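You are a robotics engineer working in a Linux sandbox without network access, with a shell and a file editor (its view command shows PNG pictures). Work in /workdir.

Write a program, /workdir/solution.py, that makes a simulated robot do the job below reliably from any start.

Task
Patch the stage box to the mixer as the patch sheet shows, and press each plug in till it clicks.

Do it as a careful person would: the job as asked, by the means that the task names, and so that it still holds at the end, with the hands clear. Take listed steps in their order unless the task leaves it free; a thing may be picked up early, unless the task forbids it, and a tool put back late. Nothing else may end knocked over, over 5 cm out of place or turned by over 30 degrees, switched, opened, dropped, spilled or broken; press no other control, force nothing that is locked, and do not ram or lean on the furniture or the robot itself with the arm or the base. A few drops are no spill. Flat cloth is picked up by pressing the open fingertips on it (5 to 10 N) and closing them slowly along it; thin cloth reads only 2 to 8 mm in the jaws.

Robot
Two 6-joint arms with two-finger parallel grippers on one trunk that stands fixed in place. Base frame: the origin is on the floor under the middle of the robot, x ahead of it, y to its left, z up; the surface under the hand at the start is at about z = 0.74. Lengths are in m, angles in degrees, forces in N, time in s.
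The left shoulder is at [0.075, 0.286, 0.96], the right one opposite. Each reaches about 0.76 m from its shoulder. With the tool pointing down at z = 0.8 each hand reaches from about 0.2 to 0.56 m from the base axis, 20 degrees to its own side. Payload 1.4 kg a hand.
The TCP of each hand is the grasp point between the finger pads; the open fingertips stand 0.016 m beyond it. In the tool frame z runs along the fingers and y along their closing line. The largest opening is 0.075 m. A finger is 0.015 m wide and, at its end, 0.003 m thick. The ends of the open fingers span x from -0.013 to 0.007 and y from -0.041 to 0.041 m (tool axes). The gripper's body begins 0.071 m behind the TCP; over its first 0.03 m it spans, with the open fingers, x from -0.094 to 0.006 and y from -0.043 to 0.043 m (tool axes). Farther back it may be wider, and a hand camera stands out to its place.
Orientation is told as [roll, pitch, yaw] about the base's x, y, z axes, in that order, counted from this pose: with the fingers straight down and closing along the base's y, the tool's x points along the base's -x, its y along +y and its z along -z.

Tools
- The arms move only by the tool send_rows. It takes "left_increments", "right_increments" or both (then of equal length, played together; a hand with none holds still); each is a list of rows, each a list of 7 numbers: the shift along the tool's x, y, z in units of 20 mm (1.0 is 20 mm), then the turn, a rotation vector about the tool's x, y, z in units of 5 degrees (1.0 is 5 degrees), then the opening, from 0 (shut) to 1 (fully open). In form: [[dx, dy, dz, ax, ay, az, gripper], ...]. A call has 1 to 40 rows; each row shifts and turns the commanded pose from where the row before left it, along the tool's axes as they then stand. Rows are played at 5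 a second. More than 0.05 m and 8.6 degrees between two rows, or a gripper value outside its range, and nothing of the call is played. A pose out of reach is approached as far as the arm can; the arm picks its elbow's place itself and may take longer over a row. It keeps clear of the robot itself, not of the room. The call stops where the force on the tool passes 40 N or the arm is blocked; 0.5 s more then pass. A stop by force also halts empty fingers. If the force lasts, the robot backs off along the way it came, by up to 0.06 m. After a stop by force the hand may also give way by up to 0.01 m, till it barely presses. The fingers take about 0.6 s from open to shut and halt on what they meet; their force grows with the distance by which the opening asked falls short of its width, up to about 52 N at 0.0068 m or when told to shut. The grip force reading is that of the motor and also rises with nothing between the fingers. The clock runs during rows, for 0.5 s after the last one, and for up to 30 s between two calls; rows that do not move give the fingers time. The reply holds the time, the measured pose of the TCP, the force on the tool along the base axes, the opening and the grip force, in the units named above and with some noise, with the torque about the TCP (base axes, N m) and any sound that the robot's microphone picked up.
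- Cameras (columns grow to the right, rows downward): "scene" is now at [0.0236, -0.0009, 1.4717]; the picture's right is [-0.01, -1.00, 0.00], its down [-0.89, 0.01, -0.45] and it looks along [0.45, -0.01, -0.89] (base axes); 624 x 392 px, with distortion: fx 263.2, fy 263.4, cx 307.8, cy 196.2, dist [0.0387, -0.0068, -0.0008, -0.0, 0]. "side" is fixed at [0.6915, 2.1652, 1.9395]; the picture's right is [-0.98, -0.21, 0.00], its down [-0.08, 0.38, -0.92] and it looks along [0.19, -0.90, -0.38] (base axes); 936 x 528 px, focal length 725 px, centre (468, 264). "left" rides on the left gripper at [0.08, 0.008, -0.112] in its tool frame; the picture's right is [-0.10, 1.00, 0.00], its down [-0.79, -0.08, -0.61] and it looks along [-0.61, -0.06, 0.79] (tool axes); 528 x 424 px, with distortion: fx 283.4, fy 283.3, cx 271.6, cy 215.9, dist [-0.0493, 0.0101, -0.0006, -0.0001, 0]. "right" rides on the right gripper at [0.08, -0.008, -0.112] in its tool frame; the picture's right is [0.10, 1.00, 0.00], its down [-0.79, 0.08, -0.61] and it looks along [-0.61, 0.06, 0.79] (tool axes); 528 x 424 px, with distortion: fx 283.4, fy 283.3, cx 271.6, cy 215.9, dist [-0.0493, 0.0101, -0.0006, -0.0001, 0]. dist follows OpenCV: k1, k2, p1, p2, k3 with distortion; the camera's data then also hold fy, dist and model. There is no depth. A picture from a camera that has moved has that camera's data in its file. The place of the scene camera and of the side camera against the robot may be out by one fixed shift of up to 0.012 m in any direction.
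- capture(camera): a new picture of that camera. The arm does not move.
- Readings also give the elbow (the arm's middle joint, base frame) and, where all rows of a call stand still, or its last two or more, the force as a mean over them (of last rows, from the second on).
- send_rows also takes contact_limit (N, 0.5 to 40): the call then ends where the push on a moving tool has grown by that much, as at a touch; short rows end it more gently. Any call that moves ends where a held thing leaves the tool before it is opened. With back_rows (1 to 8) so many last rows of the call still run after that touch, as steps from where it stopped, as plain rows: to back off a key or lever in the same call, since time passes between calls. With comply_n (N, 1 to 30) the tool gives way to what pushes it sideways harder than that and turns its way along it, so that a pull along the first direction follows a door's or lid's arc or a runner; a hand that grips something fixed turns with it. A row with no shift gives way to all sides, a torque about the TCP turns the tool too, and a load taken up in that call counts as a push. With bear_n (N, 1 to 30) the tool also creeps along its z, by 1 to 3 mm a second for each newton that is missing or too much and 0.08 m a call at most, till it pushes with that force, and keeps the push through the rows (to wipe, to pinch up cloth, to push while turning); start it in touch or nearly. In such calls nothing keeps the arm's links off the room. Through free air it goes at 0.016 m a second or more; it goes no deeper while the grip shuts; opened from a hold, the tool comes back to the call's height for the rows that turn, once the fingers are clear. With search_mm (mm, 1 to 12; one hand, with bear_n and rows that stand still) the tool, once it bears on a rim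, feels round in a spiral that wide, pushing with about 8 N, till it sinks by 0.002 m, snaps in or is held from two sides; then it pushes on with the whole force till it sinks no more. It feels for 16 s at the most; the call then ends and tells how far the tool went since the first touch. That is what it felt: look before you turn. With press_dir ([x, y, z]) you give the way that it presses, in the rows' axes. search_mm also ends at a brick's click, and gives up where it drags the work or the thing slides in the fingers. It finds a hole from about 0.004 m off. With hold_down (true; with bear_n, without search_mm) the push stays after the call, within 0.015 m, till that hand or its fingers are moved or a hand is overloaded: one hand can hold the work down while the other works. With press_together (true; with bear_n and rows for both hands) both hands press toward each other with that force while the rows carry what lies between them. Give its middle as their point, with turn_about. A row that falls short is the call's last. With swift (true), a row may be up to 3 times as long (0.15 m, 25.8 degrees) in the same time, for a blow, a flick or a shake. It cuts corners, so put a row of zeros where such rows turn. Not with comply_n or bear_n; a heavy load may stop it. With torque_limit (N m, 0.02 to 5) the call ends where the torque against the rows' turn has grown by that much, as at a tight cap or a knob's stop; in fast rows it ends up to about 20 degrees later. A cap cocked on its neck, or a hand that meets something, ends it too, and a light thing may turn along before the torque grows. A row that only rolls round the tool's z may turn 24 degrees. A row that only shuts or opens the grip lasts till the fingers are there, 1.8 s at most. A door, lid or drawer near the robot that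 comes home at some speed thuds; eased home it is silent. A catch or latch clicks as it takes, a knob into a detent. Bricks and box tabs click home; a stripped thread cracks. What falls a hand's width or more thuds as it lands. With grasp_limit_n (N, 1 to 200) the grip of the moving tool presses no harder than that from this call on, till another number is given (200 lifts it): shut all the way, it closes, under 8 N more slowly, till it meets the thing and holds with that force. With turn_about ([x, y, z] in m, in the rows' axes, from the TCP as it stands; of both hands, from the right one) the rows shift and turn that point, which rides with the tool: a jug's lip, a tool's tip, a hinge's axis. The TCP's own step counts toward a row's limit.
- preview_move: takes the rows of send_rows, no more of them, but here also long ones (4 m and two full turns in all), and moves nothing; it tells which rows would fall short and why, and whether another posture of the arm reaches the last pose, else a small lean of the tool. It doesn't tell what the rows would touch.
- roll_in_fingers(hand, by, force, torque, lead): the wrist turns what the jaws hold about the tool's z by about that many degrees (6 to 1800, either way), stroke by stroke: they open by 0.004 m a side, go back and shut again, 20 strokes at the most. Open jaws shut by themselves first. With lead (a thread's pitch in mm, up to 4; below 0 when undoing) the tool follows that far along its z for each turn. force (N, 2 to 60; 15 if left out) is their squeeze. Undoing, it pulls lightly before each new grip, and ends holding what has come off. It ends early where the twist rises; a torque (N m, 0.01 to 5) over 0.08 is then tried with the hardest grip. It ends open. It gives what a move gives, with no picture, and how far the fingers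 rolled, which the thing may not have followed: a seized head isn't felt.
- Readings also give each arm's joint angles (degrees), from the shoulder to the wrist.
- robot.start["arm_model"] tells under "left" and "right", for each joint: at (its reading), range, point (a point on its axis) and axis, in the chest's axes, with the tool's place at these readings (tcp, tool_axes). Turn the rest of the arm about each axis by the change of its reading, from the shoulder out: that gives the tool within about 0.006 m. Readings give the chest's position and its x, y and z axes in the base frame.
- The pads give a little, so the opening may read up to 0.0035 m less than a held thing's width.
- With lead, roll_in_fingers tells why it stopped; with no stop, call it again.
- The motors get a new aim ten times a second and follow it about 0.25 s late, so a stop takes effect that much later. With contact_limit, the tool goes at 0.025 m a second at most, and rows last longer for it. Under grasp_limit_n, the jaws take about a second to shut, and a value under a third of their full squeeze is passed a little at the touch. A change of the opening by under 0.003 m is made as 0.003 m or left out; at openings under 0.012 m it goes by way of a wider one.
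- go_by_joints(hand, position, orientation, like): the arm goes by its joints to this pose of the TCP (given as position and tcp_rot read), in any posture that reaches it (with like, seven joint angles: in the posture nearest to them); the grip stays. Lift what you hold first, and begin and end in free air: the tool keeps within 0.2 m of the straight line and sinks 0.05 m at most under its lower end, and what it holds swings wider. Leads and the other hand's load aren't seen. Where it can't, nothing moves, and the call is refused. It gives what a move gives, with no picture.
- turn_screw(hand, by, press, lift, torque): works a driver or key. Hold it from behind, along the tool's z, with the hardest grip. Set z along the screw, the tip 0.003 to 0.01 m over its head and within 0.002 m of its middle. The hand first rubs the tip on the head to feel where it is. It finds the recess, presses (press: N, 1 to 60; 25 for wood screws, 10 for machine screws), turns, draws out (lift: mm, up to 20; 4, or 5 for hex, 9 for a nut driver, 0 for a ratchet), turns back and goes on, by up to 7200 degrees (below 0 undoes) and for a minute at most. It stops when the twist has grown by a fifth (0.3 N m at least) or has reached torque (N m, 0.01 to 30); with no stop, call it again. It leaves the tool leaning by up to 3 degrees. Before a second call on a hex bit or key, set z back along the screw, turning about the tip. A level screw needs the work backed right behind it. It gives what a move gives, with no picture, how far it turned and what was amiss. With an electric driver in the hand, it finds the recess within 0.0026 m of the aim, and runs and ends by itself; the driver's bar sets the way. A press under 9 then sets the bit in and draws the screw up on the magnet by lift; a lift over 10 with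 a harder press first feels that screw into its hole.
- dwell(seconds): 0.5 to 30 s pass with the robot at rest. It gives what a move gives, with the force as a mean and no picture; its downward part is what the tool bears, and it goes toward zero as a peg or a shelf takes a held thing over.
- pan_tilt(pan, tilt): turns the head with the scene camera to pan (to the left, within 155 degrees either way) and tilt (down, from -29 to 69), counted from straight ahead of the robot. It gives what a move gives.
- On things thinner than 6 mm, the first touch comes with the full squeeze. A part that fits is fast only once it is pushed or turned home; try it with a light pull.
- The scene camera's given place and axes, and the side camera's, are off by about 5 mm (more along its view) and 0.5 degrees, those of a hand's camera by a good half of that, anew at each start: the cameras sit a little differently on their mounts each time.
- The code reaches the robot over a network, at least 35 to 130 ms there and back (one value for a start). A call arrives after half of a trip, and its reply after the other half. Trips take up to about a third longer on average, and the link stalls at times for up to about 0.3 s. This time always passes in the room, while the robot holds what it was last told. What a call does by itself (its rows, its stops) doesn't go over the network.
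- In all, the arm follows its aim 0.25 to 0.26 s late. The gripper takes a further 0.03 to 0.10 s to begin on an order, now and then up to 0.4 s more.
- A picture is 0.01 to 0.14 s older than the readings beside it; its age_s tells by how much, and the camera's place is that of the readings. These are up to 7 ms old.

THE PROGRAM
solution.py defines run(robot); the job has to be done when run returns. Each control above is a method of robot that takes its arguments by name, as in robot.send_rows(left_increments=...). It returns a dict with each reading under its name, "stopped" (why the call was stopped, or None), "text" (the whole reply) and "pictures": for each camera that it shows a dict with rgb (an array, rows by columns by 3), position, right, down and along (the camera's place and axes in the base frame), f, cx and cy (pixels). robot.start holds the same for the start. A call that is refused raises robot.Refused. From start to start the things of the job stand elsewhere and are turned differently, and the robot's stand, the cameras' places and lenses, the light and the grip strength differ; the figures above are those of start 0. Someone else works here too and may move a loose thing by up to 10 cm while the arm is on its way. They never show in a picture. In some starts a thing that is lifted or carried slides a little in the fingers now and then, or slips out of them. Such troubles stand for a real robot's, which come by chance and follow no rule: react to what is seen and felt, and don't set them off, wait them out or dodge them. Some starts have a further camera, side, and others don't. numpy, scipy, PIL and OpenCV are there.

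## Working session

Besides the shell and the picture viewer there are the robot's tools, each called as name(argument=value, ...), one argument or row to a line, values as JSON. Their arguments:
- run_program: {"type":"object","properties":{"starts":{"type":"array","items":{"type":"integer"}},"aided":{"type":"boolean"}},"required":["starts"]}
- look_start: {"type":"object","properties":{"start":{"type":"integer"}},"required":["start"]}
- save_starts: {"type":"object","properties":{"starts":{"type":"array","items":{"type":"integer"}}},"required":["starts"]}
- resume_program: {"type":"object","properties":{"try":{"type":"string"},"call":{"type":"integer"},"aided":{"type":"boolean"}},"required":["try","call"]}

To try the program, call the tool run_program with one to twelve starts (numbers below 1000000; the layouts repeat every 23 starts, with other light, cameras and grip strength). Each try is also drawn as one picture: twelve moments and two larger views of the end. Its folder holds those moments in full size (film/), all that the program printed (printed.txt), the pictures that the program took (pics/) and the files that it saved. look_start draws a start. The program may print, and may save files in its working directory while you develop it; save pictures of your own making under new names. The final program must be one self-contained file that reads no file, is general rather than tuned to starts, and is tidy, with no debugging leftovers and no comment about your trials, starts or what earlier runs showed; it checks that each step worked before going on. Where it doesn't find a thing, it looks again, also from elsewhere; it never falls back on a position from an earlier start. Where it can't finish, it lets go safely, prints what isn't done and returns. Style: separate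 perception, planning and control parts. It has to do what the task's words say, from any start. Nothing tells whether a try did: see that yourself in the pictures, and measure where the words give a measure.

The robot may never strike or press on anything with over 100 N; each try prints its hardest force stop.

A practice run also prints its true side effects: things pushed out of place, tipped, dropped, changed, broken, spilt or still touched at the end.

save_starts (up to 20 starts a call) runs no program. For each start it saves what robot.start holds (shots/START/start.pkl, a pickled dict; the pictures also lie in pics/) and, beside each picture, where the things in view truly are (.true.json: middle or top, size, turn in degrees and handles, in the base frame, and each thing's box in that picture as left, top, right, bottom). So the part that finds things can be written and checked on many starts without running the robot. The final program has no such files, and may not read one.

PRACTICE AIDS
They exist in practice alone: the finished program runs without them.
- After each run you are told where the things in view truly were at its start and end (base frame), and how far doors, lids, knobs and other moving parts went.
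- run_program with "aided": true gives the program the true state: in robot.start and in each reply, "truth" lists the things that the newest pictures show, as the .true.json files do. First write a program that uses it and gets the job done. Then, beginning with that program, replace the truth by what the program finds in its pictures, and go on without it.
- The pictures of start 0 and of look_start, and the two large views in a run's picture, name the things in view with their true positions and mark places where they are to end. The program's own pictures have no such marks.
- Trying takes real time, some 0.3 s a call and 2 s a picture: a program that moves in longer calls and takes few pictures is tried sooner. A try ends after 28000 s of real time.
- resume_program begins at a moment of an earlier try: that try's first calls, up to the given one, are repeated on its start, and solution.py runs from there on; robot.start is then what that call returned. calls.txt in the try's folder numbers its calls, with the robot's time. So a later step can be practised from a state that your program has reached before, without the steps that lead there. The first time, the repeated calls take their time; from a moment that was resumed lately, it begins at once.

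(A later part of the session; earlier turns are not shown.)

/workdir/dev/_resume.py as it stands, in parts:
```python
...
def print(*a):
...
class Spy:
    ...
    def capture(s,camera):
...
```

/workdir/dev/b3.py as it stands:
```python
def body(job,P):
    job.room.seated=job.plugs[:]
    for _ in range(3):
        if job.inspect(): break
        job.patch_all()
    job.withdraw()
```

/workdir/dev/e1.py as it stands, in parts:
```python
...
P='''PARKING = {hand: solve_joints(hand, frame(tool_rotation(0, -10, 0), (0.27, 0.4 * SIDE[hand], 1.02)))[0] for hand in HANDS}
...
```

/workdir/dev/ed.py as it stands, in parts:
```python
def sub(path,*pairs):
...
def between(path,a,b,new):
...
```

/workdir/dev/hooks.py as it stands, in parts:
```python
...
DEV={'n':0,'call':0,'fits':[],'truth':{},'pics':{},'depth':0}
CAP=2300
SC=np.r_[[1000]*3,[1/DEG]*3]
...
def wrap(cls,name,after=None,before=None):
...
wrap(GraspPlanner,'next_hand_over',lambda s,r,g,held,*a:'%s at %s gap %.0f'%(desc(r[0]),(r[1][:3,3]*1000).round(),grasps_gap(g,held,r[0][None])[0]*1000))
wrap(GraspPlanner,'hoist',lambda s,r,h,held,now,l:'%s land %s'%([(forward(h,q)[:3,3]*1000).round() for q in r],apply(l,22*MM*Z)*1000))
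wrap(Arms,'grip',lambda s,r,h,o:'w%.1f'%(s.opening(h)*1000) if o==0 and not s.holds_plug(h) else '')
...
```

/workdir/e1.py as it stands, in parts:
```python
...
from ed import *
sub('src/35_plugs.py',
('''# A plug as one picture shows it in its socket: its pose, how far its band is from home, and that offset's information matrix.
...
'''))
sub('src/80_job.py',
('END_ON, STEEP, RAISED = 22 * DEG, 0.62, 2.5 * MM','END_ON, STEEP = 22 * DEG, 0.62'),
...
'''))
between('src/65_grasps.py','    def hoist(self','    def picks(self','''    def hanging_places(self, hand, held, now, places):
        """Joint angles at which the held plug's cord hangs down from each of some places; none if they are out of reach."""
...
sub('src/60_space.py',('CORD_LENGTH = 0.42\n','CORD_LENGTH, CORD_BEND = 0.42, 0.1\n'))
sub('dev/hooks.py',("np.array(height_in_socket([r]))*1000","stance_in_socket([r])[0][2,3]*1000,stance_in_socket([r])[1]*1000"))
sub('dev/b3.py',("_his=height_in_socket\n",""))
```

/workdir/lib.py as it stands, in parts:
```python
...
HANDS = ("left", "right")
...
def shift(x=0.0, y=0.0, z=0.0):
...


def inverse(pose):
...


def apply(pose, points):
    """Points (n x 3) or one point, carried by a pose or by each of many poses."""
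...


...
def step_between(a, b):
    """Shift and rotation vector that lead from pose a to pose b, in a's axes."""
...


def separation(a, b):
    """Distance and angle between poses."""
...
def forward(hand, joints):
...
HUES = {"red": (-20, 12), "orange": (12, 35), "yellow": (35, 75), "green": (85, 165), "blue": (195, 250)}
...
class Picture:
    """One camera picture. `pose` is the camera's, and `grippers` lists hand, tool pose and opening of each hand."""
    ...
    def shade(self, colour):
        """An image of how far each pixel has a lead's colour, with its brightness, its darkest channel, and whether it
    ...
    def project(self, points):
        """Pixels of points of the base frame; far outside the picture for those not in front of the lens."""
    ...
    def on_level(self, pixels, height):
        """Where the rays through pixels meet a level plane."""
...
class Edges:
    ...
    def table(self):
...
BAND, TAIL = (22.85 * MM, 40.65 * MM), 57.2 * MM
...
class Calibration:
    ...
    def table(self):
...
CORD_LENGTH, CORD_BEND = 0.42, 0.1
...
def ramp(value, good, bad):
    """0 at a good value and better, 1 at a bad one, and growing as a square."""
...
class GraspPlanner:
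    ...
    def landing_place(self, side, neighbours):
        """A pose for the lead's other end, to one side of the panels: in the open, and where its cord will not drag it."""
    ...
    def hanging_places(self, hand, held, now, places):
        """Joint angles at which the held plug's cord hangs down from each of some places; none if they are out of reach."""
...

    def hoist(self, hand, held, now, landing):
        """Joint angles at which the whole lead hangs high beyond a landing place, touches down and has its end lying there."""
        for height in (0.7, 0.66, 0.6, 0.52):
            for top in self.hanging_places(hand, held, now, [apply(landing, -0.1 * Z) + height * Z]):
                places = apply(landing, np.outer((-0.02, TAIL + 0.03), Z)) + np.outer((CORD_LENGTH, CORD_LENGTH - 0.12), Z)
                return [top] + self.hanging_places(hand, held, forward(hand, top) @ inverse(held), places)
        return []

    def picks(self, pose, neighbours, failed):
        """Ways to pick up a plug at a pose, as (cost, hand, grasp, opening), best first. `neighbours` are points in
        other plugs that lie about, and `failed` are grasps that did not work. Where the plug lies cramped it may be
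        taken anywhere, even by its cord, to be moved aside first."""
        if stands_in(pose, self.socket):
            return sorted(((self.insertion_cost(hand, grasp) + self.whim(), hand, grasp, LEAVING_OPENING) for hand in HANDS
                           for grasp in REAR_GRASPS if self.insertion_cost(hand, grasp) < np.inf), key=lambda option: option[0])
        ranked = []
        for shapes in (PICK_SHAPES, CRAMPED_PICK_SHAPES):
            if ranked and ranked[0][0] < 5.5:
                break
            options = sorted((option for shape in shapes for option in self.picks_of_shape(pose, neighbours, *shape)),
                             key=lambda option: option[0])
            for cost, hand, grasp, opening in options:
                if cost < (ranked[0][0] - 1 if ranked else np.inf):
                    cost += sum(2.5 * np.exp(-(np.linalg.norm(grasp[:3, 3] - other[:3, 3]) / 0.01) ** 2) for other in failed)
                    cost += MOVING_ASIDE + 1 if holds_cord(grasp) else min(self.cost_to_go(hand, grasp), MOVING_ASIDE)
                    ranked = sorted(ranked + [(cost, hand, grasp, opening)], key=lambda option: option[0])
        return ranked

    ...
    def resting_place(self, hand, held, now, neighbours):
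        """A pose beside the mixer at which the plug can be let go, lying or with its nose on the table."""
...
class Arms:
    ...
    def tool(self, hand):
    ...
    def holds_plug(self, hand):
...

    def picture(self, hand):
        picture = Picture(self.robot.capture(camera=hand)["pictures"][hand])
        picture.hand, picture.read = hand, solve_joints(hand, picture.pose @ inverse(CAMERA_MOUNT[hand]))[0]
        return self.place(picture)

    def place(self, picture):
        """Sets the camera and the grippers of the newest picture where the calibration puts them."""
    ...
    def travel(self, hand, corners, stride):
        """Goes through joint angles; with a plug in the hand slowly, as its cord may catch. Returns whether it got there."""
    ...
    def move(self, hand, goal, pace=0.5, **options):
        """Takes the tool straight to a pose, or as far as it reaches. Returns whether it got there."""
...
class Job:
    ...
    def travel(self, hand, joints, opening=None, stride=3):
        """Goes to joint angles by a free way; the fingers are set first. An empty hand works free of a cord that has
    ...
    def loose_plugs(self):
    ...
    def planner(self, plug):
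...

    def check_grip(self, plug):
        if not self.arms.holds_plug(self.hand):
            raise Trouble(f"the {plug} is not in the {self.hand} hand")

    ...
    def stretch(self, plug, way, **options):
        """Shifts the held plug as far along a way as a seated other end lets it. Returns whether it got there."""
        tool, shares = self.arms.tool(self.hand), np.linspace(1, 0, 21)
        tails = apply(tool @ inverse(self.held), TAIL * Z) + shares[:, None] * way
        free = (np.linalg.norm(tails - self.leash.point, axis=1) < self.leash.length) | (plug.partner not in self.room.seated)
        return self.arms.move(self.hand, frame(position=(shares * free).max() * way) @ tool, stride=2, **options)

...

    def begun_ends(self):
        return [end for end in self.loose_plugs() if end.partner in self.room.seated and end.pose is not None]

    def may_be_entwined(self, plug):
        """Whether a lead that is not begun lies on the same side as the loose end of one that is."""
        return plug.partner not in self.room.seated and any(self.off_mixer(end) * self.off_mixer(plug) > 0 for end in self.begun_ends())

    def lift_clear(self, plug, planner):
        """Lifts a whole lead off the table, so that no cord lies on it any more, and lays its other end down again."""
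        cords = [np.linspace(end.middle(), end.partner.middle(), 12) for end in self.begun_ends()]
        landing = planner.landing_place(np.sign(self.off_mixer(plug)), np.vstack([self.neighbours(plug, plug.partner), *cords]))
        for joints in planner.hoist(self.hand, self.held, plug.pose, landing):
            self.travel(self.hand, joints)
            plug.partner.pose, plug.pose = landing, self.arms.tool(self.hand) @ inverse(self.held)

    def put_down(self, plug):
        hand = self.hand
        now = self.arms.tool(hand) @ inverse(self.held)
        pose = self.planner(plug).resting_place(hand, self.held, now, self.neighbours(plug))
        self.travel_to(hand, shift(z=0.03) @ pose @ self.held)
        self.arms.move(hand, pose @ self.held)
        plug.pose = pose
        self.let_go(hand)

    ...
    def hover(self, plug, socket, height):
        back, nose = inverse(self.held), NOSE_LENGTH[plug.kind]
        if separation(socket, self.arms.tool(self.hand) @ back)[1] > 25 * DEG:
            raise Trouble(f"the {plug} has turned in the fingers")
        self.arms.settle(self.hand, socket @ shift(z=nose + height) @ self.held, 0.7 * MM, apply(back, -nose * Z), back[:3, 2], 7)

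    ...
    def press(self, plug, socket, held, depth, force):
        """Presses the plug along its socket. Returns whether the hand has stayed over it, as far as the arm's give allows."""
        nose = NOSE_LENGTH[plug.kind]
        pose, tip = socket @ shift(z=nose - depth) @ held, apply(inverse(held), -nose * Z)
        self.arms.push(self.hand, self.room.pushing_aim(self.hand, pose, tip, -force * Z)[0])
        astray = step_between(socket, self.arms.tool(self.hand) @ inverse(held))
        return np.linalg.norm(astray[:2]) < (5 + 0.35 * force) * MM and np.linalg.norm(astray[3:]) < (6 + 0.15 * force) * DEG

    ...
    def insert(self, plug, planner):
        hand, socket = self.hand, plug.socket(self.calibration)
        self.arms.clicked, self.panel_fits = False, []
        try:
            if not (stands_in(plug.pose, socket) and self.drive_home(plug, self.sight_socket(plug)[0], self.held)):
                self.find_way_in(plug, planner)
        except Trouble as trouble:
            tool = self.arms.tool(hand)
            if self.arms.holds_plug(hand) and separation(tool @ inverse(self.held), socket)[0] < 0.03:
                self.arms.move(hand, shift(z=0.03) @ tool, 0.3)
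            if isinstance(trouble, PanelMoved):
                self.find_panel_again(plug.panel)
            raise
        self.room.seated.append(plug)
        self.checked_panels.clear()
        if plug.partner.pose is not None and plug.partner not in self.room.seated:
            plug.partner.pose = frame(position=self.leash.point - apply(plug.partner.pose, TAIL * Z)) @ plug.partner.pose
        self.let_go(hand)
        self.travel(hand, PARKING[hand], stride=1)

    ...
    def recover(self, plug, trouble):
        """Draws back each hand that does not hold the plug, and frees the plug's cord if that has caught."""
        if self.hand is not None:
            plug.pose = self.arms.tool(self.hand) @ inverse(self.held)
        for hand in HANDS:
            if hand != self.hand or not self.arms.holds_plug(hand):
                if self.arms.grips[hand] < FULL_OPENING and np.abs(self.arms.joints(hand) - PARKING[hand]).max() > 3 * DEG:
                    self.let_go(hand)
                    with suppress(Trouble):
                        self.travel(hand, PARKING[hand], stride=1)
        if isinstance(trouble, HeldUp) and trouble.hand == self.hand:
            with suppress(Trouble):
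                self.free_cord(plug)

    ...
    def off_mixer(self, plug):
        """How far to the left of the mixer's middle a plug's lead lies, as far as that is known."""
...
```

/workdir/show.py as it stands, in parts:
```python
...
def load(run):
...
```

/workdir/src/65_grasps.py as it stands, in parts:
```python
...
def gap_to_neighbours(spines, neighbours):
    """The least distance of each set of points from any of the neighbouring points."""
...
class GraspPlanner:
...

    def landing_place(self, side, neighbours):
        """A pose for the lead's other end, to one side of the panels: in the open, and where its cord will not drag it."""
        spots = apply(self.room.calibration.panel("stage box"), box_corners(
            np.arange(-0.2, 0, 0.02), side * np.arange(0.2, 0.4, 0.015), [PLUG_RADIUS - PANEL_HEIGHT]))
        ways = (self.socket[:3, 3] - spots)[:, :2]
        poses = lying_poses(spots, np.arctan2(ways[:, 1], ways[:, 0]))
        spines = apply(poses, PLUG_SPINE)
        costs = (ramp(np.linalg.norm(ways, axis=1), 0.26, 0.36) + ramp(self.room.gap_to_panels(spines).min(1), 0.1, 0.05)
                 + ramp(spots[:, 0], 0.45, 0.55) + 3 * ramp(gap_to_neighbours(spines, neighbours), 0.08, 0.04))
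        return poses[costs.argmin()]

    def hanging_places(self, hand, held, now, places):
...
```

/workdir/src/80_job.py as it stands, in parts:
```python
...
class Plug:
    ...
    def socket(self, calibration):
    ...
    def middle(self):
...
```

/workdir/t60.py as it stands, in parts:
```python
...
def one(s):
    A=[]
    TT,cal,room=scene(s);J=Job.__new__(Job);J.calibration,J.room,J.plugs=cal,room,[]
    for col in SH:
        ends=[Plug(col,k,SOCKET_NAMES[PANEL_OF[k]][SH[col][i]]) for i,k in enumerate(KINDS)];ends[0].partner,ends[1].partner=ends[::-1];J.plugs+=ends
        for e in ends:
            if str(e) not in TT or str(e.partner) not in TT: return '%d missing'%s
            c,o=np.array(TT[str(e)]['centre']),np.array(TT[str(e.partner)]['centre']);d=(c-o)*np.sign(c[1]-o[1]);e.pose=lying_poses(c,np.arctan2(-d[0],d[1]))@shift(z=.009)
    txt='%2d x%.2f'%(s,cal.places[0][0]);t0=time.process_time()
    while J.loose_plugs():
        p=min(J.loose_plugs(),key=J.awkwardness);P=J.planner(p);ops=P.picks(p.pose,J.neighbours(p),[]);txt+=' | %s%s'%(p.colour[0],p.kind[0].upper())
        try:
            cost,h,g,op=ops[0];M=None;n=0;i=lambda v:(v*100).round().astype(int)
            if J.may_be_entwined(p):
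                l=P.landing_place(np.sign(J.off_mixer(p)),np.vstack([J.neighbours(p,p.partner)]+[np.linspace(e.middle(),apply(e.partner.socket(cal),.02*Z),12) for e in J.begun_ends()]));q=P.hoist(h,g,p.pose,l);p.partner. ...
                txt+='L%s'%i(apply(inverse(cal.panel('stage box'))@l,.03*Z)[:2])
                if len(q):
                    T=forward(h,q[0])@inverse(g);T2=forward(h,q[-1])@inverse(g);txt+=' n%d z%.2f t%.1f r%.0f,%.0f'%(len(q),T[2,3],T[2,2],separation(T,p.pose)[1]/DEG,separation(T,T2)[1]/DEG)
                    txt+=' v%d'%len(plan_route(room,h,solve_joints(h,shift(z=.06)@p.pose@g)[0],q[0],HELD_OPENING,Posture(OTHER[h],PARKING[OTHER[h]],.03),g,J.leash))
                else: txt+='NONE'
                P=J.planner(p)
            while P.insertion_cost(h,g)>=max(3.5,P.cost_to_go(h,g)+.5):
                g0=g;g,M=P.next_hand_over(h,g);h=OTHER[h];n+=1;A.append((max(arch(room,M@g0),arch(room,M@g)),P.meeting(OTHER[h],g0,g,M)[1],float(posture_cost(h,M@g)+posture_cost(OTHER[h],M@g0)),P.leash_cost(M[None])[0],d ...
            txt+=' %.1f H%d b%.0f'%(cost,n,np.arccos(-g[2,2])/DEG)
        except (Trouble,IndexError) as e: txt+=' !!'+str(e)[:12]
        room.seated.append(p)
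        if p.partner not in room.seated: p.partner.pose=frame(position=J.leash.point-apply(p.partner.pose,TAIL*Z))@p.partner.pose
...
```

View /workdir/v/a.png

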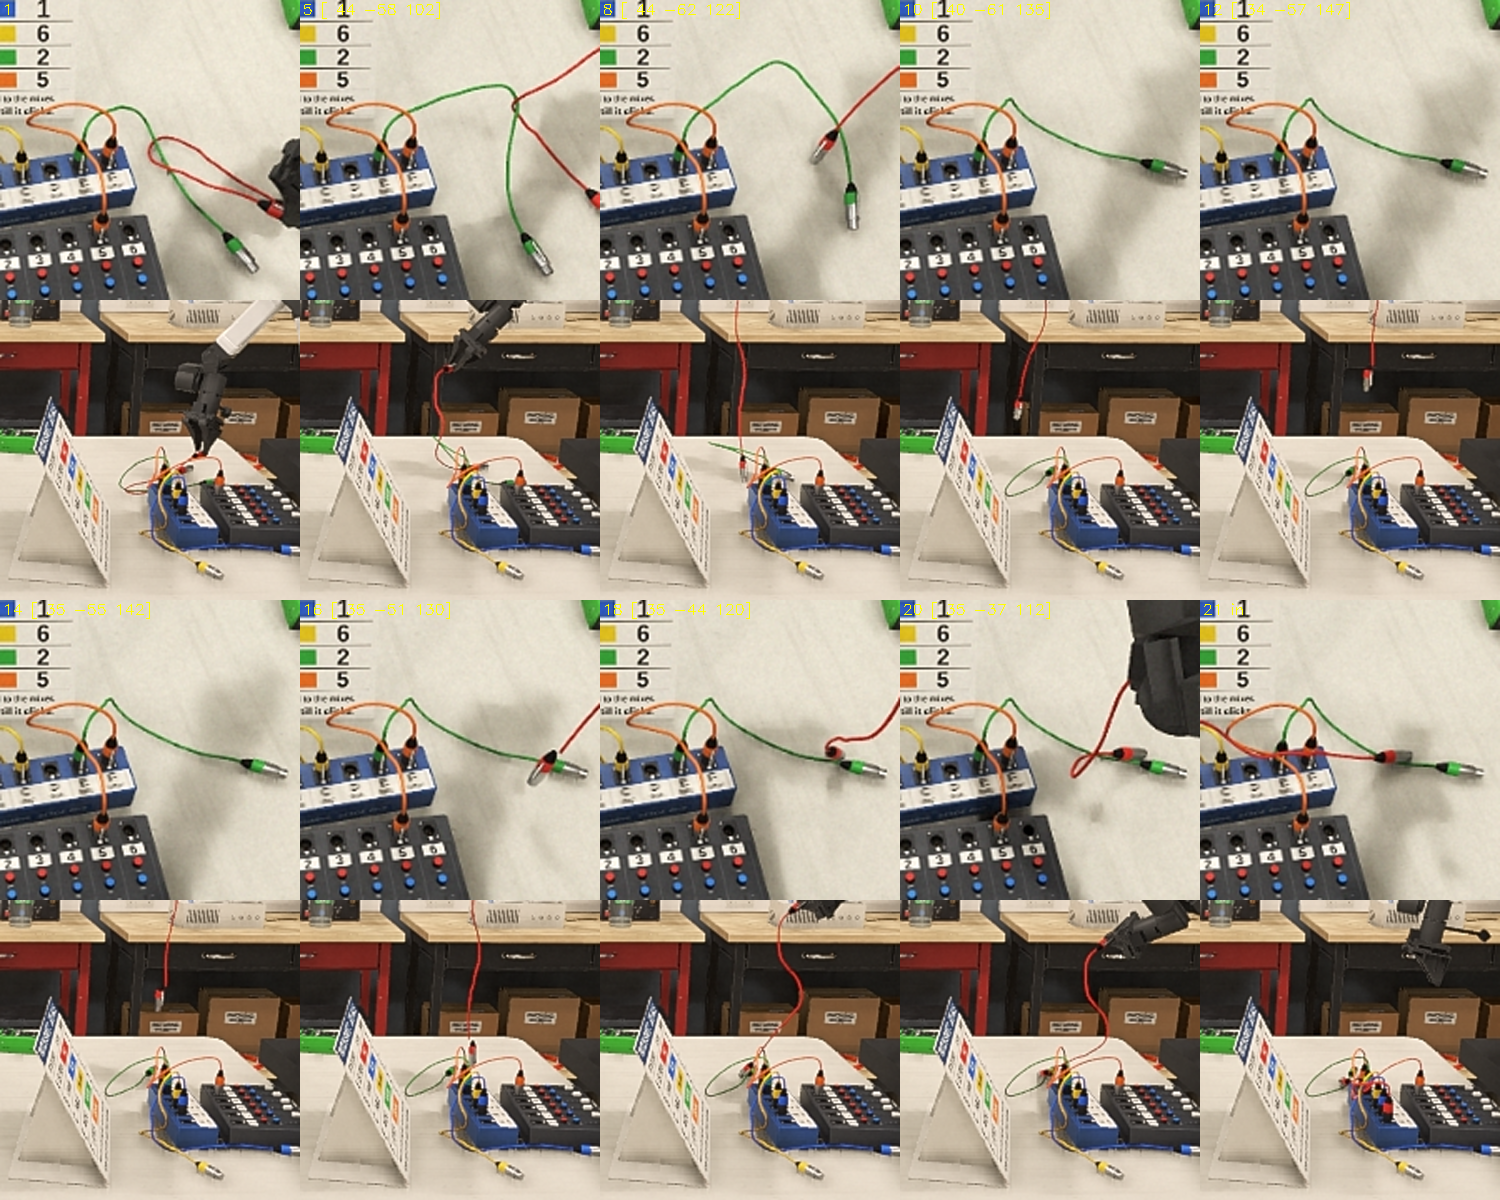

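```bash
cd /workdir && cat > e2.py <<'EOF'
import sys;sys.path.insert(0,'dev')
from ed import *
between('src/65_grasps.py','    def hoist(self','    def picks(self','''    def hoist(self, hand, held, now, landing):
        """Joint angles at which the whole lead hangs as high as may be, a little beyond a landing place."""
        for height in (0.7, 0.66, 0.6, 0.52):
            for joints in self.hanging_places(hand, held, now, [apply(landing, -0.1 * Z) + height * Z]):
                return joints

    def lowering(self, hand, held, now, landing):
        """Joint angles at which the hanging lead touches down, and those at which its lower end lies at a landing place."""
        places = apply(landing, np.outer((-0.02, TAIL + 0.03), Z)) + np.outer((CORD_LENGTH, CORD_LENGTH - 0.12), Z)
        return self.hanging_places(hand, held, now, places)

''')
between('src/80_job.py','    def begun_ends(self','    def put_down(self','''    def may_be_entwined(self, plug):
        """Whether a lead that is not begun lies on the same side as the loose end of one that is."""
        return plug.partner not in self.room.seated and any(
            end.partner in self.room.seated and self.off_mixer(end) * self.off_mixer(plug) > 0 for end in self.loose_plugs())

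    def lift_clear(self, plug, planner):
        """Lifts a whole lead till all other cords have slid off it, and lays its other end down again clear of them."""
        side, neighbours = np.sign(self.off_mixer(plug)), self.neighbours(plug, plug.partner)
        top = planner.hoist(self.hand, self.held, plug.pose, planner.landing_place(side, neighbours))
        if top is not None:
            self.travel(self.hand, top)
            cords = cord_points(self.arms.overview(), set(HUES) - {plug.colour}, self.calibration.table())
            plug.partner.pose = planner.landing_place(side, np.vstack([neighbours, cords]))
            for joints in planner.lowering(self.hand, self.held, self.in_hand(), plug.partner.pose):
                self.travel(self.hand, joints)
            plug.pose = self.in_hand()

''')
sub('src/80_job.py',
('''    def check_grip(self, plug):''','''    def in_hand(self):
        """The held plug's pose."""
        return self.arms.tool(self.hand) @ inverse(self.held)

    def check_grip(self, plug):'''),
('''        now = self.arms.tool(hand) @ inverse(self.held)
        pose = self.planner(plug).resting_place(hand, self.held, now, self.neighbours(plug))''','''        pose = self.planner(plug).resting_place(hand, self.held, self.in_hand(), self.neighbours(plug))'''),
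('tails = apply(tool @ inverse(self.held), TAIL * Z)','tails = apply(self.in_hand(), TAIL * Z)'),
('separation(socket, self.arms.tool(self.hand) @ back)[1]','separation(socket, self.in_hand())[1]'),
('step_between(socket, self.arms.tool(self.hand) @ inverse(held))','step_between(socket, self.arms.tool(self.hand) @ inverse(held))'),
('''            tool = self.arms.tool(hand)
            if self.arms.holds_plug(hand) and separation(tool @ inverse(self.held), socket)[0] < 0.03:
                self.arms.move(hand, shift(z=0.03) @ tool, 0.3)''','''            if self.arms.holds_plug(hand) and separation(self.in_hand(), socket)[0] < 0.03:
                self.arms.move(hand, shift(z=0.03) @ self.arms.tool(hand), 0.3)'''),
('''            plug.pose = self.arms.tool(self.hand) @ inverse(self.held)
        for hand in HANDS:''','''            plug.pose = self.in_hand()
        for hand in HANDS:'''))
sub('src/70_control.py',('''    def picture(self, hand):''','''    def overview(self):
        return Picture(self.robot.capture(camera="scene")["pictures"]["scene"])

    def picture(self, hand):'''))
open('src/35_plugs.py','a').write('''

def cord_points(picture, colours, table):
    """Points low over the table at which a picture shows any of some leads' colours."""
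    mask = np.max([picture.shade(colour)[..., 0] for colour in colours], 0)
    rows, columns = np.nonzero(cv2.dilate(mask, np.ones((3, 3)))[::3, ::3] > 0.3)
    return picture.on_level(3 * np.c_[columns, rows], table + 0.02) if len(rows) else np.zeros((0, 3))
''')
EOF
tail -c 100 src/35_plugs.py | cat -A | tail -3; python3 e2.py; python3 build.py; cat build.py; cat > t70.py <<'EOF'
from lib import *
import pickle
T=[]
for s in (1,5,9,13,17,21):
    p=Picture(pickle.load(open(f'shots/{s}/start.pkl','rb'))['pictures']['scene']);P=cord_points(p,set(HUES),0.74);im=np.ascontiguousarray(p.rgb[...,::-1]);print(len(P))
    for u,v in p.project(P): cv2.circle(im,(round(u),round(v)),1,(255,0,255),-1)
    T.append(im[60:330,60:560])
cv2.imwrite('v/a.png',np.vstack([np.hstack(T[:3]),np.hstack(T[3:])]))
EOF
python3 t70.py
```

```text
t] if all(separation(fit.pose, known.pose)[0] > 0.015 for known in found) else []$
    return found$
$
import glob,sys
parts=[open(f).read() for f in sorted(glob.glob('/workdir/src/*.py'))]
src=''.join(parts).rstrip()+'\n'
open('/workdir/lib.py','w').write(src)
extra=''.join('\n\n'+open(f).read() for f in sys.argv[1:] if f!='-')
if len(sys.argv)>1: open('/workdir/solution.py','w').write(src+extra)
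1764
1635
1908
1515
1245
3065
```

View /workdir/v/a.png

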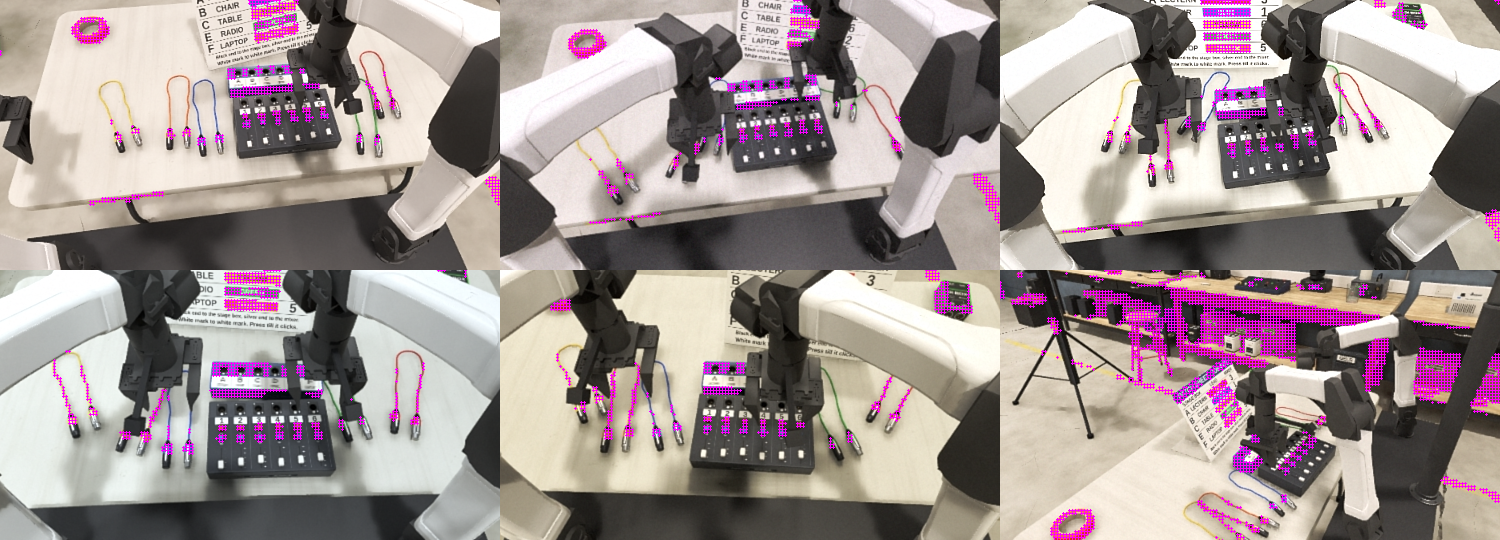

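```bash
cd /workdir && cat > e3.py <<'EOF'
import sys;sys.path.insert(0,'dev')
from ed import *
between('src/35_plugs.py','def cord_points(',None,'''def cord_points(picture, table):
    """Points low over the table at which a picture from afar shows something thin and coloured."""
    chroma = np.ptp(picture.tones, axis=2)
    ridges = cv2.morphologyEx(chroma, cv2.MORPH_TOPHAT, np.ones((11, 11)))
    rows, columns = np.nonzero(cv2.dilate(ridges, np.ones((3, 3)))[::3, ::3] > 0.1)
    return picture.on_level(3 * np.c_[columns, rows], table + 0.02) if len(rows) else np.zeros((0, 3))


''')
sub('src/35_plugs.py',('    return found\n\n\n\ndef','    return found\n\n\ndef'))
sub('src/80_job.py',('set(HUES) - {plug.colour}, self','self'))
EOF
python3 e3.py; python3 build.py; sed -i 's/set(HUES),//' t70.py; python3 t70.py
```

```text
1650
1320
1598
1536
1163
2499
```

View /workdir/v/a.png

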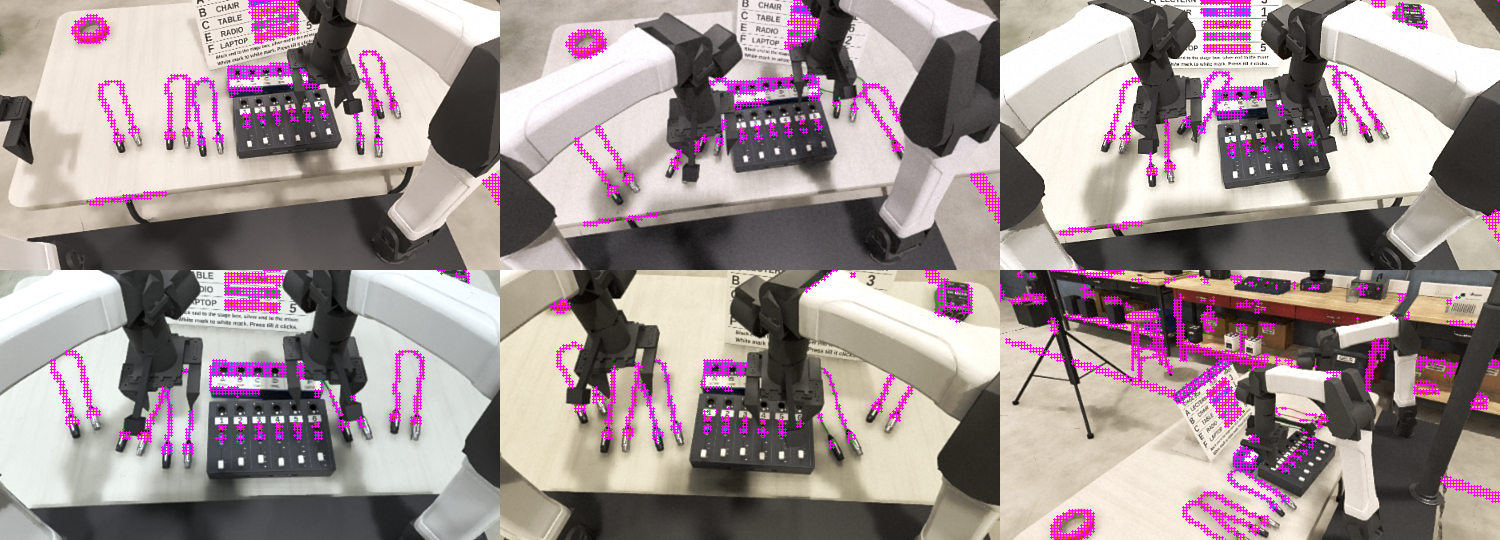

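```bash
cd /workdir && cat > e4.py <<'EOF'
import sys;sys.path.insert(0,'dev')
from ed import *
sub('src/65_grasps.py',('def landing_place(self, side, neighbours):','def landing_place(self, side, neighbours, cords=np.zeros((0, 3))):'),
('''3 * ramp(gap_to_neighbours(spines, neighbours), 0.08, 0.04))
''','''3 * ramp(gap_to_neighbours(spines, neighbours), 0.08, 0.04)
                 + 1.5 * ramp(gap_to_neighbours(spines, cords), 0.05, 0.015))
'''))
sub('src/80_job.py',('np.vstack([neighbours, cords]))','neighbours, cords)'))
sub('t60.py',("np.vstack([J.neighbours(p,p.partner)]+[np.linspace(e.middle(),apply(e.partner.socket(cal),.02*Z),12) for e in J.begun_ends()]));q=P.hoist(h,g,p.pose,l)","J.neighbours(p,p.partner));q=P.hoist(h,g,p.pose,l);q=[q]+P.lowering(h,g,forward(h,q)@inverse(g),l)"))
sub('dev/hooks.py',("wrap(GraspPlanner,'hoist',","wrap(GraspPlanner,'lowering',"))
EOF
python3 e4.py; python3 build.py; grep -n "> inspect" -A3 runs/035_start82/log.txt | cut -c1-150 | head
```

```text
790:> inspect () call1475 t1668 cpu122
791- pic176 mixer share 0.98 n244/248 [ 0.   0.1  2.  -0.1 -0.  -0.1]
792- pic176 left fit orange male share 0.98 n62 sc3.3 fr0.24 st1 [-0.3 -0.   0.9  0.2  2.2  0. ] 
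793-    sight [ 0.9 -0.1  0.9] [1.2 1.6]
--
916:> inspect () call1545 t1874 cpu137
917- pic199 mixer share 0.99 n252/254 [-0.1 -0.3  2.1 -0.1 -0.2 -0. ]
918- pic199 left fit orange male share 0.98 n58 sc3.3 fr0.28 st1 [-0.2  0.1  0.5  0.9  2.6  2.5] 
919-    sight [ 1.3 -0.4  0.4] [1.  1.5]
```

```bash
cd /workdir && sed -i 's/^CAP=2300/CAP=2700/' dev/hooks.py && python3 mkresume.py 035_start82 175 dev/b3.py
```

```text
(no output)
```

resume_program(
  try="035_start82",
  call=1475,
)

```text
start 82: the program ran to its end; ended at 2089 s after 200 calls; force stops 0; side effects: none; picture: runs/039_start82/film.png
truly, at the start (base frame, m): red lead middle [0.494, -0.458, 0.744]; red female plug middle [0.368, -0.389, 0.75], turned 66.0 degrees; red male plug middle [0.35, -0.435, 0.75], turned -87.0 degrees; blue lead middle [0.442, 0.15, 0.744]; blue female plug middle [0.299, 0.173, 0.75], turned -84.0 degrees; blue male plug middle [0.298, 0.123, 0.75], turned 74.0 degrees; yellow lead middle [0.521, 0.445, 0.744]; yellow female plug middle [0.382, 0.408, 0.75], turned 98.0 degrees; yellow male plug middle [0.401, 0.362, 0.75], turned -57.0 degrees; green lead middle [0.495, -0.264, 0.744]; green female plug middle [0.35, -0.261, 0.75], turned -76.0 degrees; green male plug middle [0.356, -0.31, 0.75], turned -64.0 degrees; orange lead middle [0.478, 0.229, 0.744]; orange female plug middle [0.343, 0.28, 0.75], turned 62.0 degrees; orange male plug middle [0.332, 0.231, 0.75], turned -93.0 degrees; six channel mixer middle [0.324, -0.069, 0.77], turned -90.0 degrees
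truly, at the end (base frame, m): red lead middle [0.394, 0.02, 0.848]; red female plug middle [0.505, 0.034, 0.817], turned -8.0 degrees; red male plug middle [0.391, -0.047, 0.816], turned -1.0 degrees; blue lead middle [0.507, 0.069, 0.88]; blue female plug middle [0.5, -0.009, 0.817], turned -7.0 degrees; blue male plug middle [0.391, 0.041, 0.816], turned 1.0 degrees; yellow lead middle [0.416, -0.06, 0.844]; yellow female plug middle [0.494, -0.054, 0.817], turned -6.0 degrees; yellow male plug middle [0.389, -0.179, 0.817], turned 3.0 degrees; green lead middle [0.499, -0.038, 0.858]; green female plug middle [0.483, -0.14, 0.817], turned -9.0 degrees; green male plug middle [0.391, -0.003, 0.816], turned 0.0 degrees; orange lead middle [0.487, -0.123, 0.91]; orange female plug middle [0.477, -0.184, 0.817], turned -7.0 degrees; orange male plug middle [0.391, -0.135, 0.817], turned 2.0 degrees; six channel mixer middle [0.324, -0.069, 0.77], turned -90.0 degrees
SEATED 10 oF1
```

```bash
cd /workdir; grep -vE "sight \[|settle" runs/039_start82/log.txt | cut -c1-170 | grep -v "fit [^b]" | head -70
```

```text
> inspect () call0 t1668 cpu3
 pic1 mixer share 0.99 n251/254 [ 0.3 -0.1  1.8 -0.1 -0.1 -0. ]
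 pic1 left fit blue male share 0.89 n54 sc3.8 fr0.29 st1 [ 0.3  0.  -1.  -0.5  2.1  1.5] 
 pic2 mixer share 0.98 n221/224 [ 1.   1.  -0.4  0.2 -0.   0.1]
 pic2 right fit blue male share 0.74 n32 sc2.8 fr0.52 st1 [-0.3  0.   0.1 -1.9  1.   2.1] 
 pic3 mixer share 0.99 n245/247 [-0.2  0.6  0.9 -0.2  0.   0.1]
 pic4 mixer share 1.00 n266/266 [ 1.8 -1.  -0.6 -0.   0.2 -0.1]
 look_into_sockets {'red male plug': np.float64(0.2), 'blue male plug': np.float64(0.5), 'yellow male plug': np.float64(0.6), 'green male plug': np.float64(-0.1), 'orange
 pic5 stage box share 0.96 n177/185 [-0.8  0.2 -1.2  0.2  0.1 -0. ]
 pic5 left fit blue female share 0.87 n68 sc3.4 fr0.23 st1 [ 0.1  1.2  4.  -8.3 -4.4 -0. ] 
 pic6 stage box share 0.93 n165/176 [ 0.9  0.3 -0.3  0.2 -0.7 -0. ]
 pic6 right fit blue female share 0.96 n43 sc3.1 fr0.17 st1 [-2.5  0.1 11.3 -3.6 -6.9  5. ] 
 pic7 stage box share 0.96 n194/202 [-0.2  0.7 -0.9  0.   0.   0. ]
 pic7 left fit blue female share 0.23 n6 sc1.3 fr0.62 st0 [ 0.1 -0.3  1.8  5.6  0.2 -0. ] BAD
 pic8 stage box share 0.97 n194/200 [ 1.3 -0.5 -0.3  0.  -0.2 -0.1]
 pic8 right fit blue female share 0.98 n58 sc2.7 fr0.15 st1 [-1.9  1.   8.8 -7.2 -7.6 -3.1] 
 pic9 stage box share 0.96 n143/149 [-0.8  0.6 -1.   0.2 -0.3 -0.1]
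 pic9 left fit blue female share 0.89 n47 sc2.5 frnan st1 [-0.5  0.  -3.6 -5.8 -1.6 -0.8] 
 pic10 stage box share 0.90 n154/171 [ 1.2 -1.2 -0.4 -0.  -0.4 -0.1]
 pic10 right fit blue female share 0.77 n24 sc2.4 fr0.22 st1 [ -0.5   0.4   8.2 -11.6   3.4 101.5] 
 look_into_sockets {'red female plug': np.float64(-0.3), 'blue female plug': np.float64(7.0), 'yellow female plug': np.float64(-0.1), 'green female plug': np.float64(0.1)
 !! blue female plug: not home in its socket
> pick blue female plug call31 t1756 cpu10
 > locate blue female plug call31 t1756 cpu10
  pic11 stage box share 0.94 n189/201 [-0.9 -0.6 -1.8  0.1  0.  -0.2]
  pic11 left fit blue female share 0.81 n29 sc1.4 fr0.80 st1 [-0.4 -0.5 -1.8 -4.2  0.3 -2.9] BAD
  pic12 stage box share 0.93 n132/142 [ 0.7 -0.3  0.7  0.1 -0.3 -0.2]
  pic12 right fit blue female share 0.95 n42 sc3.1 fr0.14 st1 [-2.2  0.9 10.8 -4.4 -7.7 -0.3] 
  pic13 stage box share 0.97 n207/214 [-0.5  0.2 -1.7  0.2  0.2 -0.1]
  pic13 left fit blue female share 0.87 n24 sc2.8 fr0.64 st0 [-0.2  2.   6.6 -8.4 -6.9  0. ] 
  pic14 stage box share 0.97 n161/166 [ 1.4 -0.3 -0.2  0.2  0.1 -0.2]
  pic14 right fit blue female share 0.85 n67 sc3.3 fr0.14 st1 [ -0.8   1.3   5.7 -10.   -5.8  -3.3] 
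  pic15 stage box share 0.94 n192/204 [ 0.4  2.2 -0.5  0.3 -0.4 -0.1]
  pic15 left fit blue female share 0.62 n16 sc0.1 fr0.21 st0 [ 0.1  0.1 -1.3 -2.  -2.8 -0.1] BAD
  pic16 stage box share 0.87 n108/124 [ 1.1  0.1  0.6 -0.1 -0.3 -0. ]
  pic16 right fit blue female share 0.56 n19 sc3.1 fr0.27 st1 [ -1.2   0.4   9.1 -10.6   2.9 112.3] BAD
  look_into_sockets {'blue female plug': np.float64(7.0)}
 picks ['3.4 left R34 b32 f0 o32', '3.7 right R34 b32 f15 o32']
 follow lag [ 5.  -3.6  7.3] F [-2.4  0.6  0.3]
 pic17 left fit blue female share 0.88 n25 sc3.1 fr0.30 st0 [-0.4  1.7 -0.1  2.3  0.4  0. ] 
 pic18 left fit blue female share 0.81 n60 sc3.5 fr0.21 st1 [-2.7  0.5 -0.2  0.1  2.7  0.6] 
 pic19 left fit blue female share 0.87 n52 sc3.1 fr0.23 st1 [-0.1  0.  -0.7  1.2 -0.5 -0.3] 
 study_grasp left R35 b31 f-2 w18.5
> insert blue female plug call60 t1826 cpu14
 pic20 left fit blue female share 0.84 n49 sc3.1 fr0.23 st1 [-0.   0.  -0.1  0.1  0.7 -0.3] 
 study_grasp left R35 b32 f-2 w18.5
 pic20 stage box share 0.76 n116/152 [ 0.5  0.6 -2.4  0.3  0.3  0.4]
 pic20 stage box share 0.75 n116/153 [ 2.2 -0.1 -0.   0.3  0.3  0.4]
 sight_socket tip [-1.8  0.1 -2.3] tilt [-7.5 -6.1 -0.8] F [-2.1  1.   2. ]
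 > drive_home blue female plug call61 t1826 cpu14
  press 10N [-3.3  1.4  5.2 -0.2  0.4 -0.3]
  press 14N [-3.8  1.9  3.8  0.3  0.9 -0.1]
  #64 left {} t1833 F [-1.2  0.6 18.6] w 0.0182   []
  press 18N [-5.   2.5 -2.3  0.6  1.1 -0.2]
  #65 left {} t1835 F [ 0.3 -2.2 22.9] w 0.0182   []
  press 22N [-7.1  4.2 -4.6  1.3  1.4 -0.3]
  #66 left {} t1836 F [-1.5  0.9 25.4] w 0.0182   []
  press 26N [-9.3  5.7 -8.8  1.8  1.9 -0.2]
  #67 left {} t1837 F [-3.8  1.7 28.3] w 0.0182   []
  press 30N [-10.4   6.5 -11.5   2.2   2.1  -0.2]
  #68 left {} t1838 F [-3.2  1.4 32.4] w 0.0182   []
  press 34N [-11.1   7.  -12.    2.5   2.2  -0.1]
  #69 left {} t1839 F [-3.7  0.9 35.3] w 0.0182   []
  press 38N [-11.5   8.2 -14.3   2.8   2.4  -0.1]
  RELAX [ 5.7 -8.9 12.3] None []
  press 0N [-2.1  1.2 -0.7  0.8  0.2 -0. ]
  pic21 left fit blue female share 0.88 n55 sc3.1 fr0.22 st1 [ 1.5 -0.6  1.2 -1.1 -0.6  0.3] 
  study_grasp left R34 b31 f-0 w18.2
  pic21 stage box share 0.92 n137/148 [-0.4  1.2 -2.5  0.2  0.4  0.2]
  sight_socket tip [  0.1  -0.  -10.2] tilt [-0.3 -0.4  0.4] F [ 6.1 -6.3  3.2]
```

```bash
cd /workdir; grep -vE "sight \[|settle" runs/039_start82/log.txt | cut -c1-200 | sed -n '/sight_socket tip \[  0.1/,$p' | grep -vE "pic[0-9]+ (mixer|stage)|fit (red|green|yellow)" | head -70; grep -c heard runs/039_start82/log.txt; grep -n heard runs/035_start82/log.txt | cut -c1-140
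```

```text
  sight_socket tip [  0.1  -0.  -10.2] tilt [-0.3 -0.4  0.4] F [ 6.1 -6.3  3.2]
 follow FAILED lag [ -0.7   8.1 -12.7   1.6   1.3   0.4] left miss [11.5  4.  34.6 -1.5  1.8  0.9] goal [473.5 -15.2 870.2] q [ 37.1  42.   74.   40.  103.   29.4] now [ 36.4  47.5  72.   38.8 103.3  
> inspect () call98 t1868 cpu14
 pic22 left fit blue male share 0.82 n53 sc3.7 fr0.24 st1 [ 0.4 -0.  -1.5 -0.3  2.2  1.3] 
 pic22 left fit orange male share 0.98 n59 sc3.3 fr0.26 st1 [-0.1  0.1  0.8  0.6  2.6  2.3] 
 pic23 right fit blue male share 0.86 n39 sc2.9 fr0.29 st1 [-0.1 -0.2  0.8 -0.9  1.  -2.1] 
 pic23 right fit orange male share 0.88 n65 sc4.0 fr0.17 st1 [ 0.3  0.  -0.7 -2.6  4.1  1.4] 
 pic24 left fit orange male share 0.93 n68 sc3.7 fr0.23 st1 [ 0.1  0.2  0.4 -0.1  2.9  2.3] 
 look_into_sockets {'red male plug': np.float64(0.1), 'blue male plug': np.float64(0.4), 'yellow male plug': np.float64(0.7), 'green male plug': np.float64(0.2), 'orange male plug': np.float64(1.3)}
 pic25 left fit orange female share 0.91 n41 sc3.1 fr0.17 st1 [-0.3  0.   1.8  1.3 -0.   3.9] 
 pic25 left fit blue female share 0.82 n64 sc3.6 fr0.20 st1 [-0.   0.2 -0.6 -0.7  0.5  0.8] 
 pic26 right fit orange female share 0.92 n14 sc1.4 frnan st0 [ 0.3 -0.1 -1.8 -2.5  1.8  0. ] 
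 pic26 right fit blue female share 0.97 n49 sc2.7 fr0.19 st1 [-0.8 -0.1  3.1  2.3 -0.9  4.3] 
 pic27 left fit orange female share 0.76 n47 sc1.4 fr0.23 st1 [ 0.   0.1  2.8 -0.4 -1.4  3. ] 
 pic28 right fit orange female share 0.90 n70 sc4.0 fr0.22 st1 [-0.3  0.2  1.7  0.1  0.5  1.5] 
 pic29 left fit orange female share 0.86 n47 sc3.3 fr0.17 st1 [-0.5 -0.2  2.3 -0.1 -0.7  1.1] 
 pic30 right fit orange female share 0.83 n42 sc3.3 fr0.12 st0 [-0.   0.2  2.9  0.  -2.2  0. ] 
 look_into_sockets {'red female plug': np.float64(-0.3), 'yellow female plug': np.float64(0.2), 'green female plug': np.float64(0.0), 'orange female plug': np.float64(2.7), 'blue female plug': np.floa
 !! orange female plug: not home in its socket
> pick orange female plug call124 t1942 cpu21
 > locate orange female plug call124 t1942 cpu21
  pic31 left fit orange female share 0.82 n64 sc3.9 fr0.17 st1 [-0.   0.1  1.3  1.  -0.1  2.5] 
  pic32 right fit orange female share 0.96 n56 sc3.2 fr0.15 st1 [-0.7  0.3  4.   1.5 -2.6 -0.9] 
  pic33 left fit orange female share 0.95 n51 sc2.8 fr0.21 st1 [0.1 0.2 1.  0.8 1.3 2. ] 
  pic34 right fit orange female share 0.95 n75 sc3.9 fr0.16 st1 [ 0.1  0.1  1.2 -1.4 -0.3 -1. ] 
  pic35 left fit orange female share 0.83 n67 sc2.5 fr0.20 st1 [0.1 0.2 1.1 1.7 0.5 4.4] 
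  pic36 right fit orange female share 0.86 n43 sc3.3 fr0.12 st0 [ 0.1  0.2  2.3 -0.7 -2.4 -0. ] 
  look_into_sockets {'orange female plug': np.float64(2.5)}
 picks ['1.2 right R32 b19 f30 o32', '1.3 right R34 b32 f30 o32']
 pic37 right fit orange female share 0.94 n74 sc4.0 fr0.13 st1 [ 0.3 -1.  -2.1 -0.6  1.7 -0.1] 
 pic38 right fit orange female share 0.89 n70 sc4.0 fr0.14 st1 [-0.2 -2.  -0.3 -0.   0.  -1.2] 
 pic39 right fit orange female share 0.93 n60 sc4.1 fr0.14 st1 [-0.6  2.2 -0.3  0.9  0.1  0.5] 
 study_grasp right R32 b19 f29 w18.5
> insert orange female plug call152 t2004 cpu24
 pic40 right fit orange female share 0.93 n60 sc4.0 fr0.14 st1 [ 0.1  0.  -0.2 -0.1  0.2 -0. ] 
 study_grasp right R33 b19 f29 w18.5
 sight_socket tip [ 0.4  0.3 -9. ] tilt [-0.7 -0.  -0. ] F [0.8 1.  0.7]
 > drive_home orange female plug call153 t2004 cpu24
  press 10N [-0.5 -0.9 -0.4 -0.4  0.4 -0.3]
  press 14N [-1.4 -1.5 -3.  -0.5  0.5 -0.3]
  press 18N [-2.8 -2.6 -4.3 -0.6  0.8 -0.3]
  #157 right {} t2010 F [ 1.5  1.5 19.7] w 0.0185   []
  press 22N [-3.7 -1.8 -5.3 -0.5  0.9 -0.2]
  #158 right {} t2011 F [ 0.6  1.6 21.7] w 0.0185   []
  press 26N [-5.9 -2.9 -7.3 -0.7  1.5 -0.2]
  #159 right {} t2012 F [ 2.9  1.5 26.1] w 0.0185   []
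  press 30N [-7.3 -3.2 -9.8 -0.8  1.8 -0.1]
  #160 right {} t2013 F [-0.3 -1.  27.3] w 0.0185   []
  press 34N [ -8.7  -3.7 -12.9  -0.9   1.9  -0. ]
  #161 right {} t2015 F [ 2.2  1.9 31.2] w 0.0185   []
  press 38N [ -8.9  -4.4 -14.   -0.8   2.1  -0.1]
  RELAX [ 8.2  2.2 12.7] None []
  press 0N [ 0.3  0.7 -1.7  0.  -0.1 -0. ]
  pic41 right fit orange female share 0.93 n60 sc4.0 fr0.13 st1 [-0.4 -0.6  0.8 -0.9  0.5  0.1] 
  study_grasp right R32 b20 f30 w18.5
  sight_socket tip [  0.1   0.2 -11.2] tilt [-0.7  0.4  0.1] F [1.6 0.  4.2]
 follow FAILED lag [ -6.9  -2.  -14.1  -0.6   2.5  -0.2] right miss [10.1 -0.2 41.5 -0.1  1.7  0.2] goal [ 457.8 -206.2  876.9] q [15.3 24.7 97.3 36.2 87.1 -7.2] now [15.3 30.5 98.7 30.7 87.2 -7.1]
!! orange female plug: no free way for the right arm
> recover orange female plug call168 t2022 cpu25
> inspect () call181 t2036 cpu25
 pic42 left fit blue male share 0.83 n54 sc3.7 fr0.25 st1 [ 0.4 -0.1 -0.7 -0.7  1.5  1.6] 
 pic42 left fit orange male share 0.98 n59 sc3.3 fr0.25 st1 [-0.2  0.1  0.7  0.7  2.7  2.5] 
 pic43 right fit blue male share 0.89 n39 sc2.9 fr0.29 st1 [ 0.1 -0.3  0.7 -1.2  0.8 -2.8] 
 pic43 right fit orange male share 0.91 n67 sc4.0 fr0.17 st1 [ 0.4  0.   0.1 -1.8  2.8  1.4] 
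 look_into_sockets {'red male plug': np.float64(-0.3), 'blue male plug': np.float64(0.5), 'yellow male plug': np.float64(0.7), 'green male plug': np.float64(0.2), 'orange male plug': np.float64(1.3)}
 pic44 left fit blue female share 0.89 n69 sc3.6 fr0.21 st1 [ 0.1  0.3 -0.3 -0.6  0.1  1. ] 
 pic44 left fit orange female share 0.90 n33 sc2.6 fr0.17 st0 [-0.2 -0.1  1.7 -1.9 -1.5 -0. ] 
 pic45 right fit blue female share 0.90 n39 sc2.7 fr0.20 st1 [-0.6  0.   2.3  1.6 -0.3  0.8] 
 pic45 right fit orange female share 0.00 n0 sc1.4 frnan st0 [0. 0. 0. 0. 0. 0.] BAD
 pic46 left fit orange female share 0.72 n40 sc0.1 fr0.29 st1 [-0.   0.2  1.1 -0.6 -1.4  2.5] 
0
95:   #142 left {} t196 F [-0.1 -0.5 16.3] w 0.018   ['heard: snap']
155:   #240 right {} t304 F [ 1.1  1.8 14.5] w 0.018   ['heard: snap']
218:   #346 right {} t423 F [ 1.4  0.6 14.1] w 0.018   ['heard: snap']
273:   #439 right {} t530 F [ 1.1  2.  12.9] w 0.0182   ['heard: snap']
340:   #562 right {} t667 F [-0.3 -0.2 18.7] w 0.018   ['heard: snap']
443:   #757 left {} t882 F [-0.2  0.1 19.5] w 0.018   ['heard: snap']
500:   #864 left {} t1003 F [-1.4  1.5 19.9] w 0.0185   ['heard: snap']
559:   #960 right {} t1111 F [ 1.4  0.6 15.1] w 0.0185   ['heard: snap']
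669:   #1248 right {} t1417 F [-2.1  0.4 17.8] w 0.0182   ['heard: snap']
786:   #1452 right {} t1644 F [ 1.5  3.4 23.6] w 0.0187   ['heard: snap']
```

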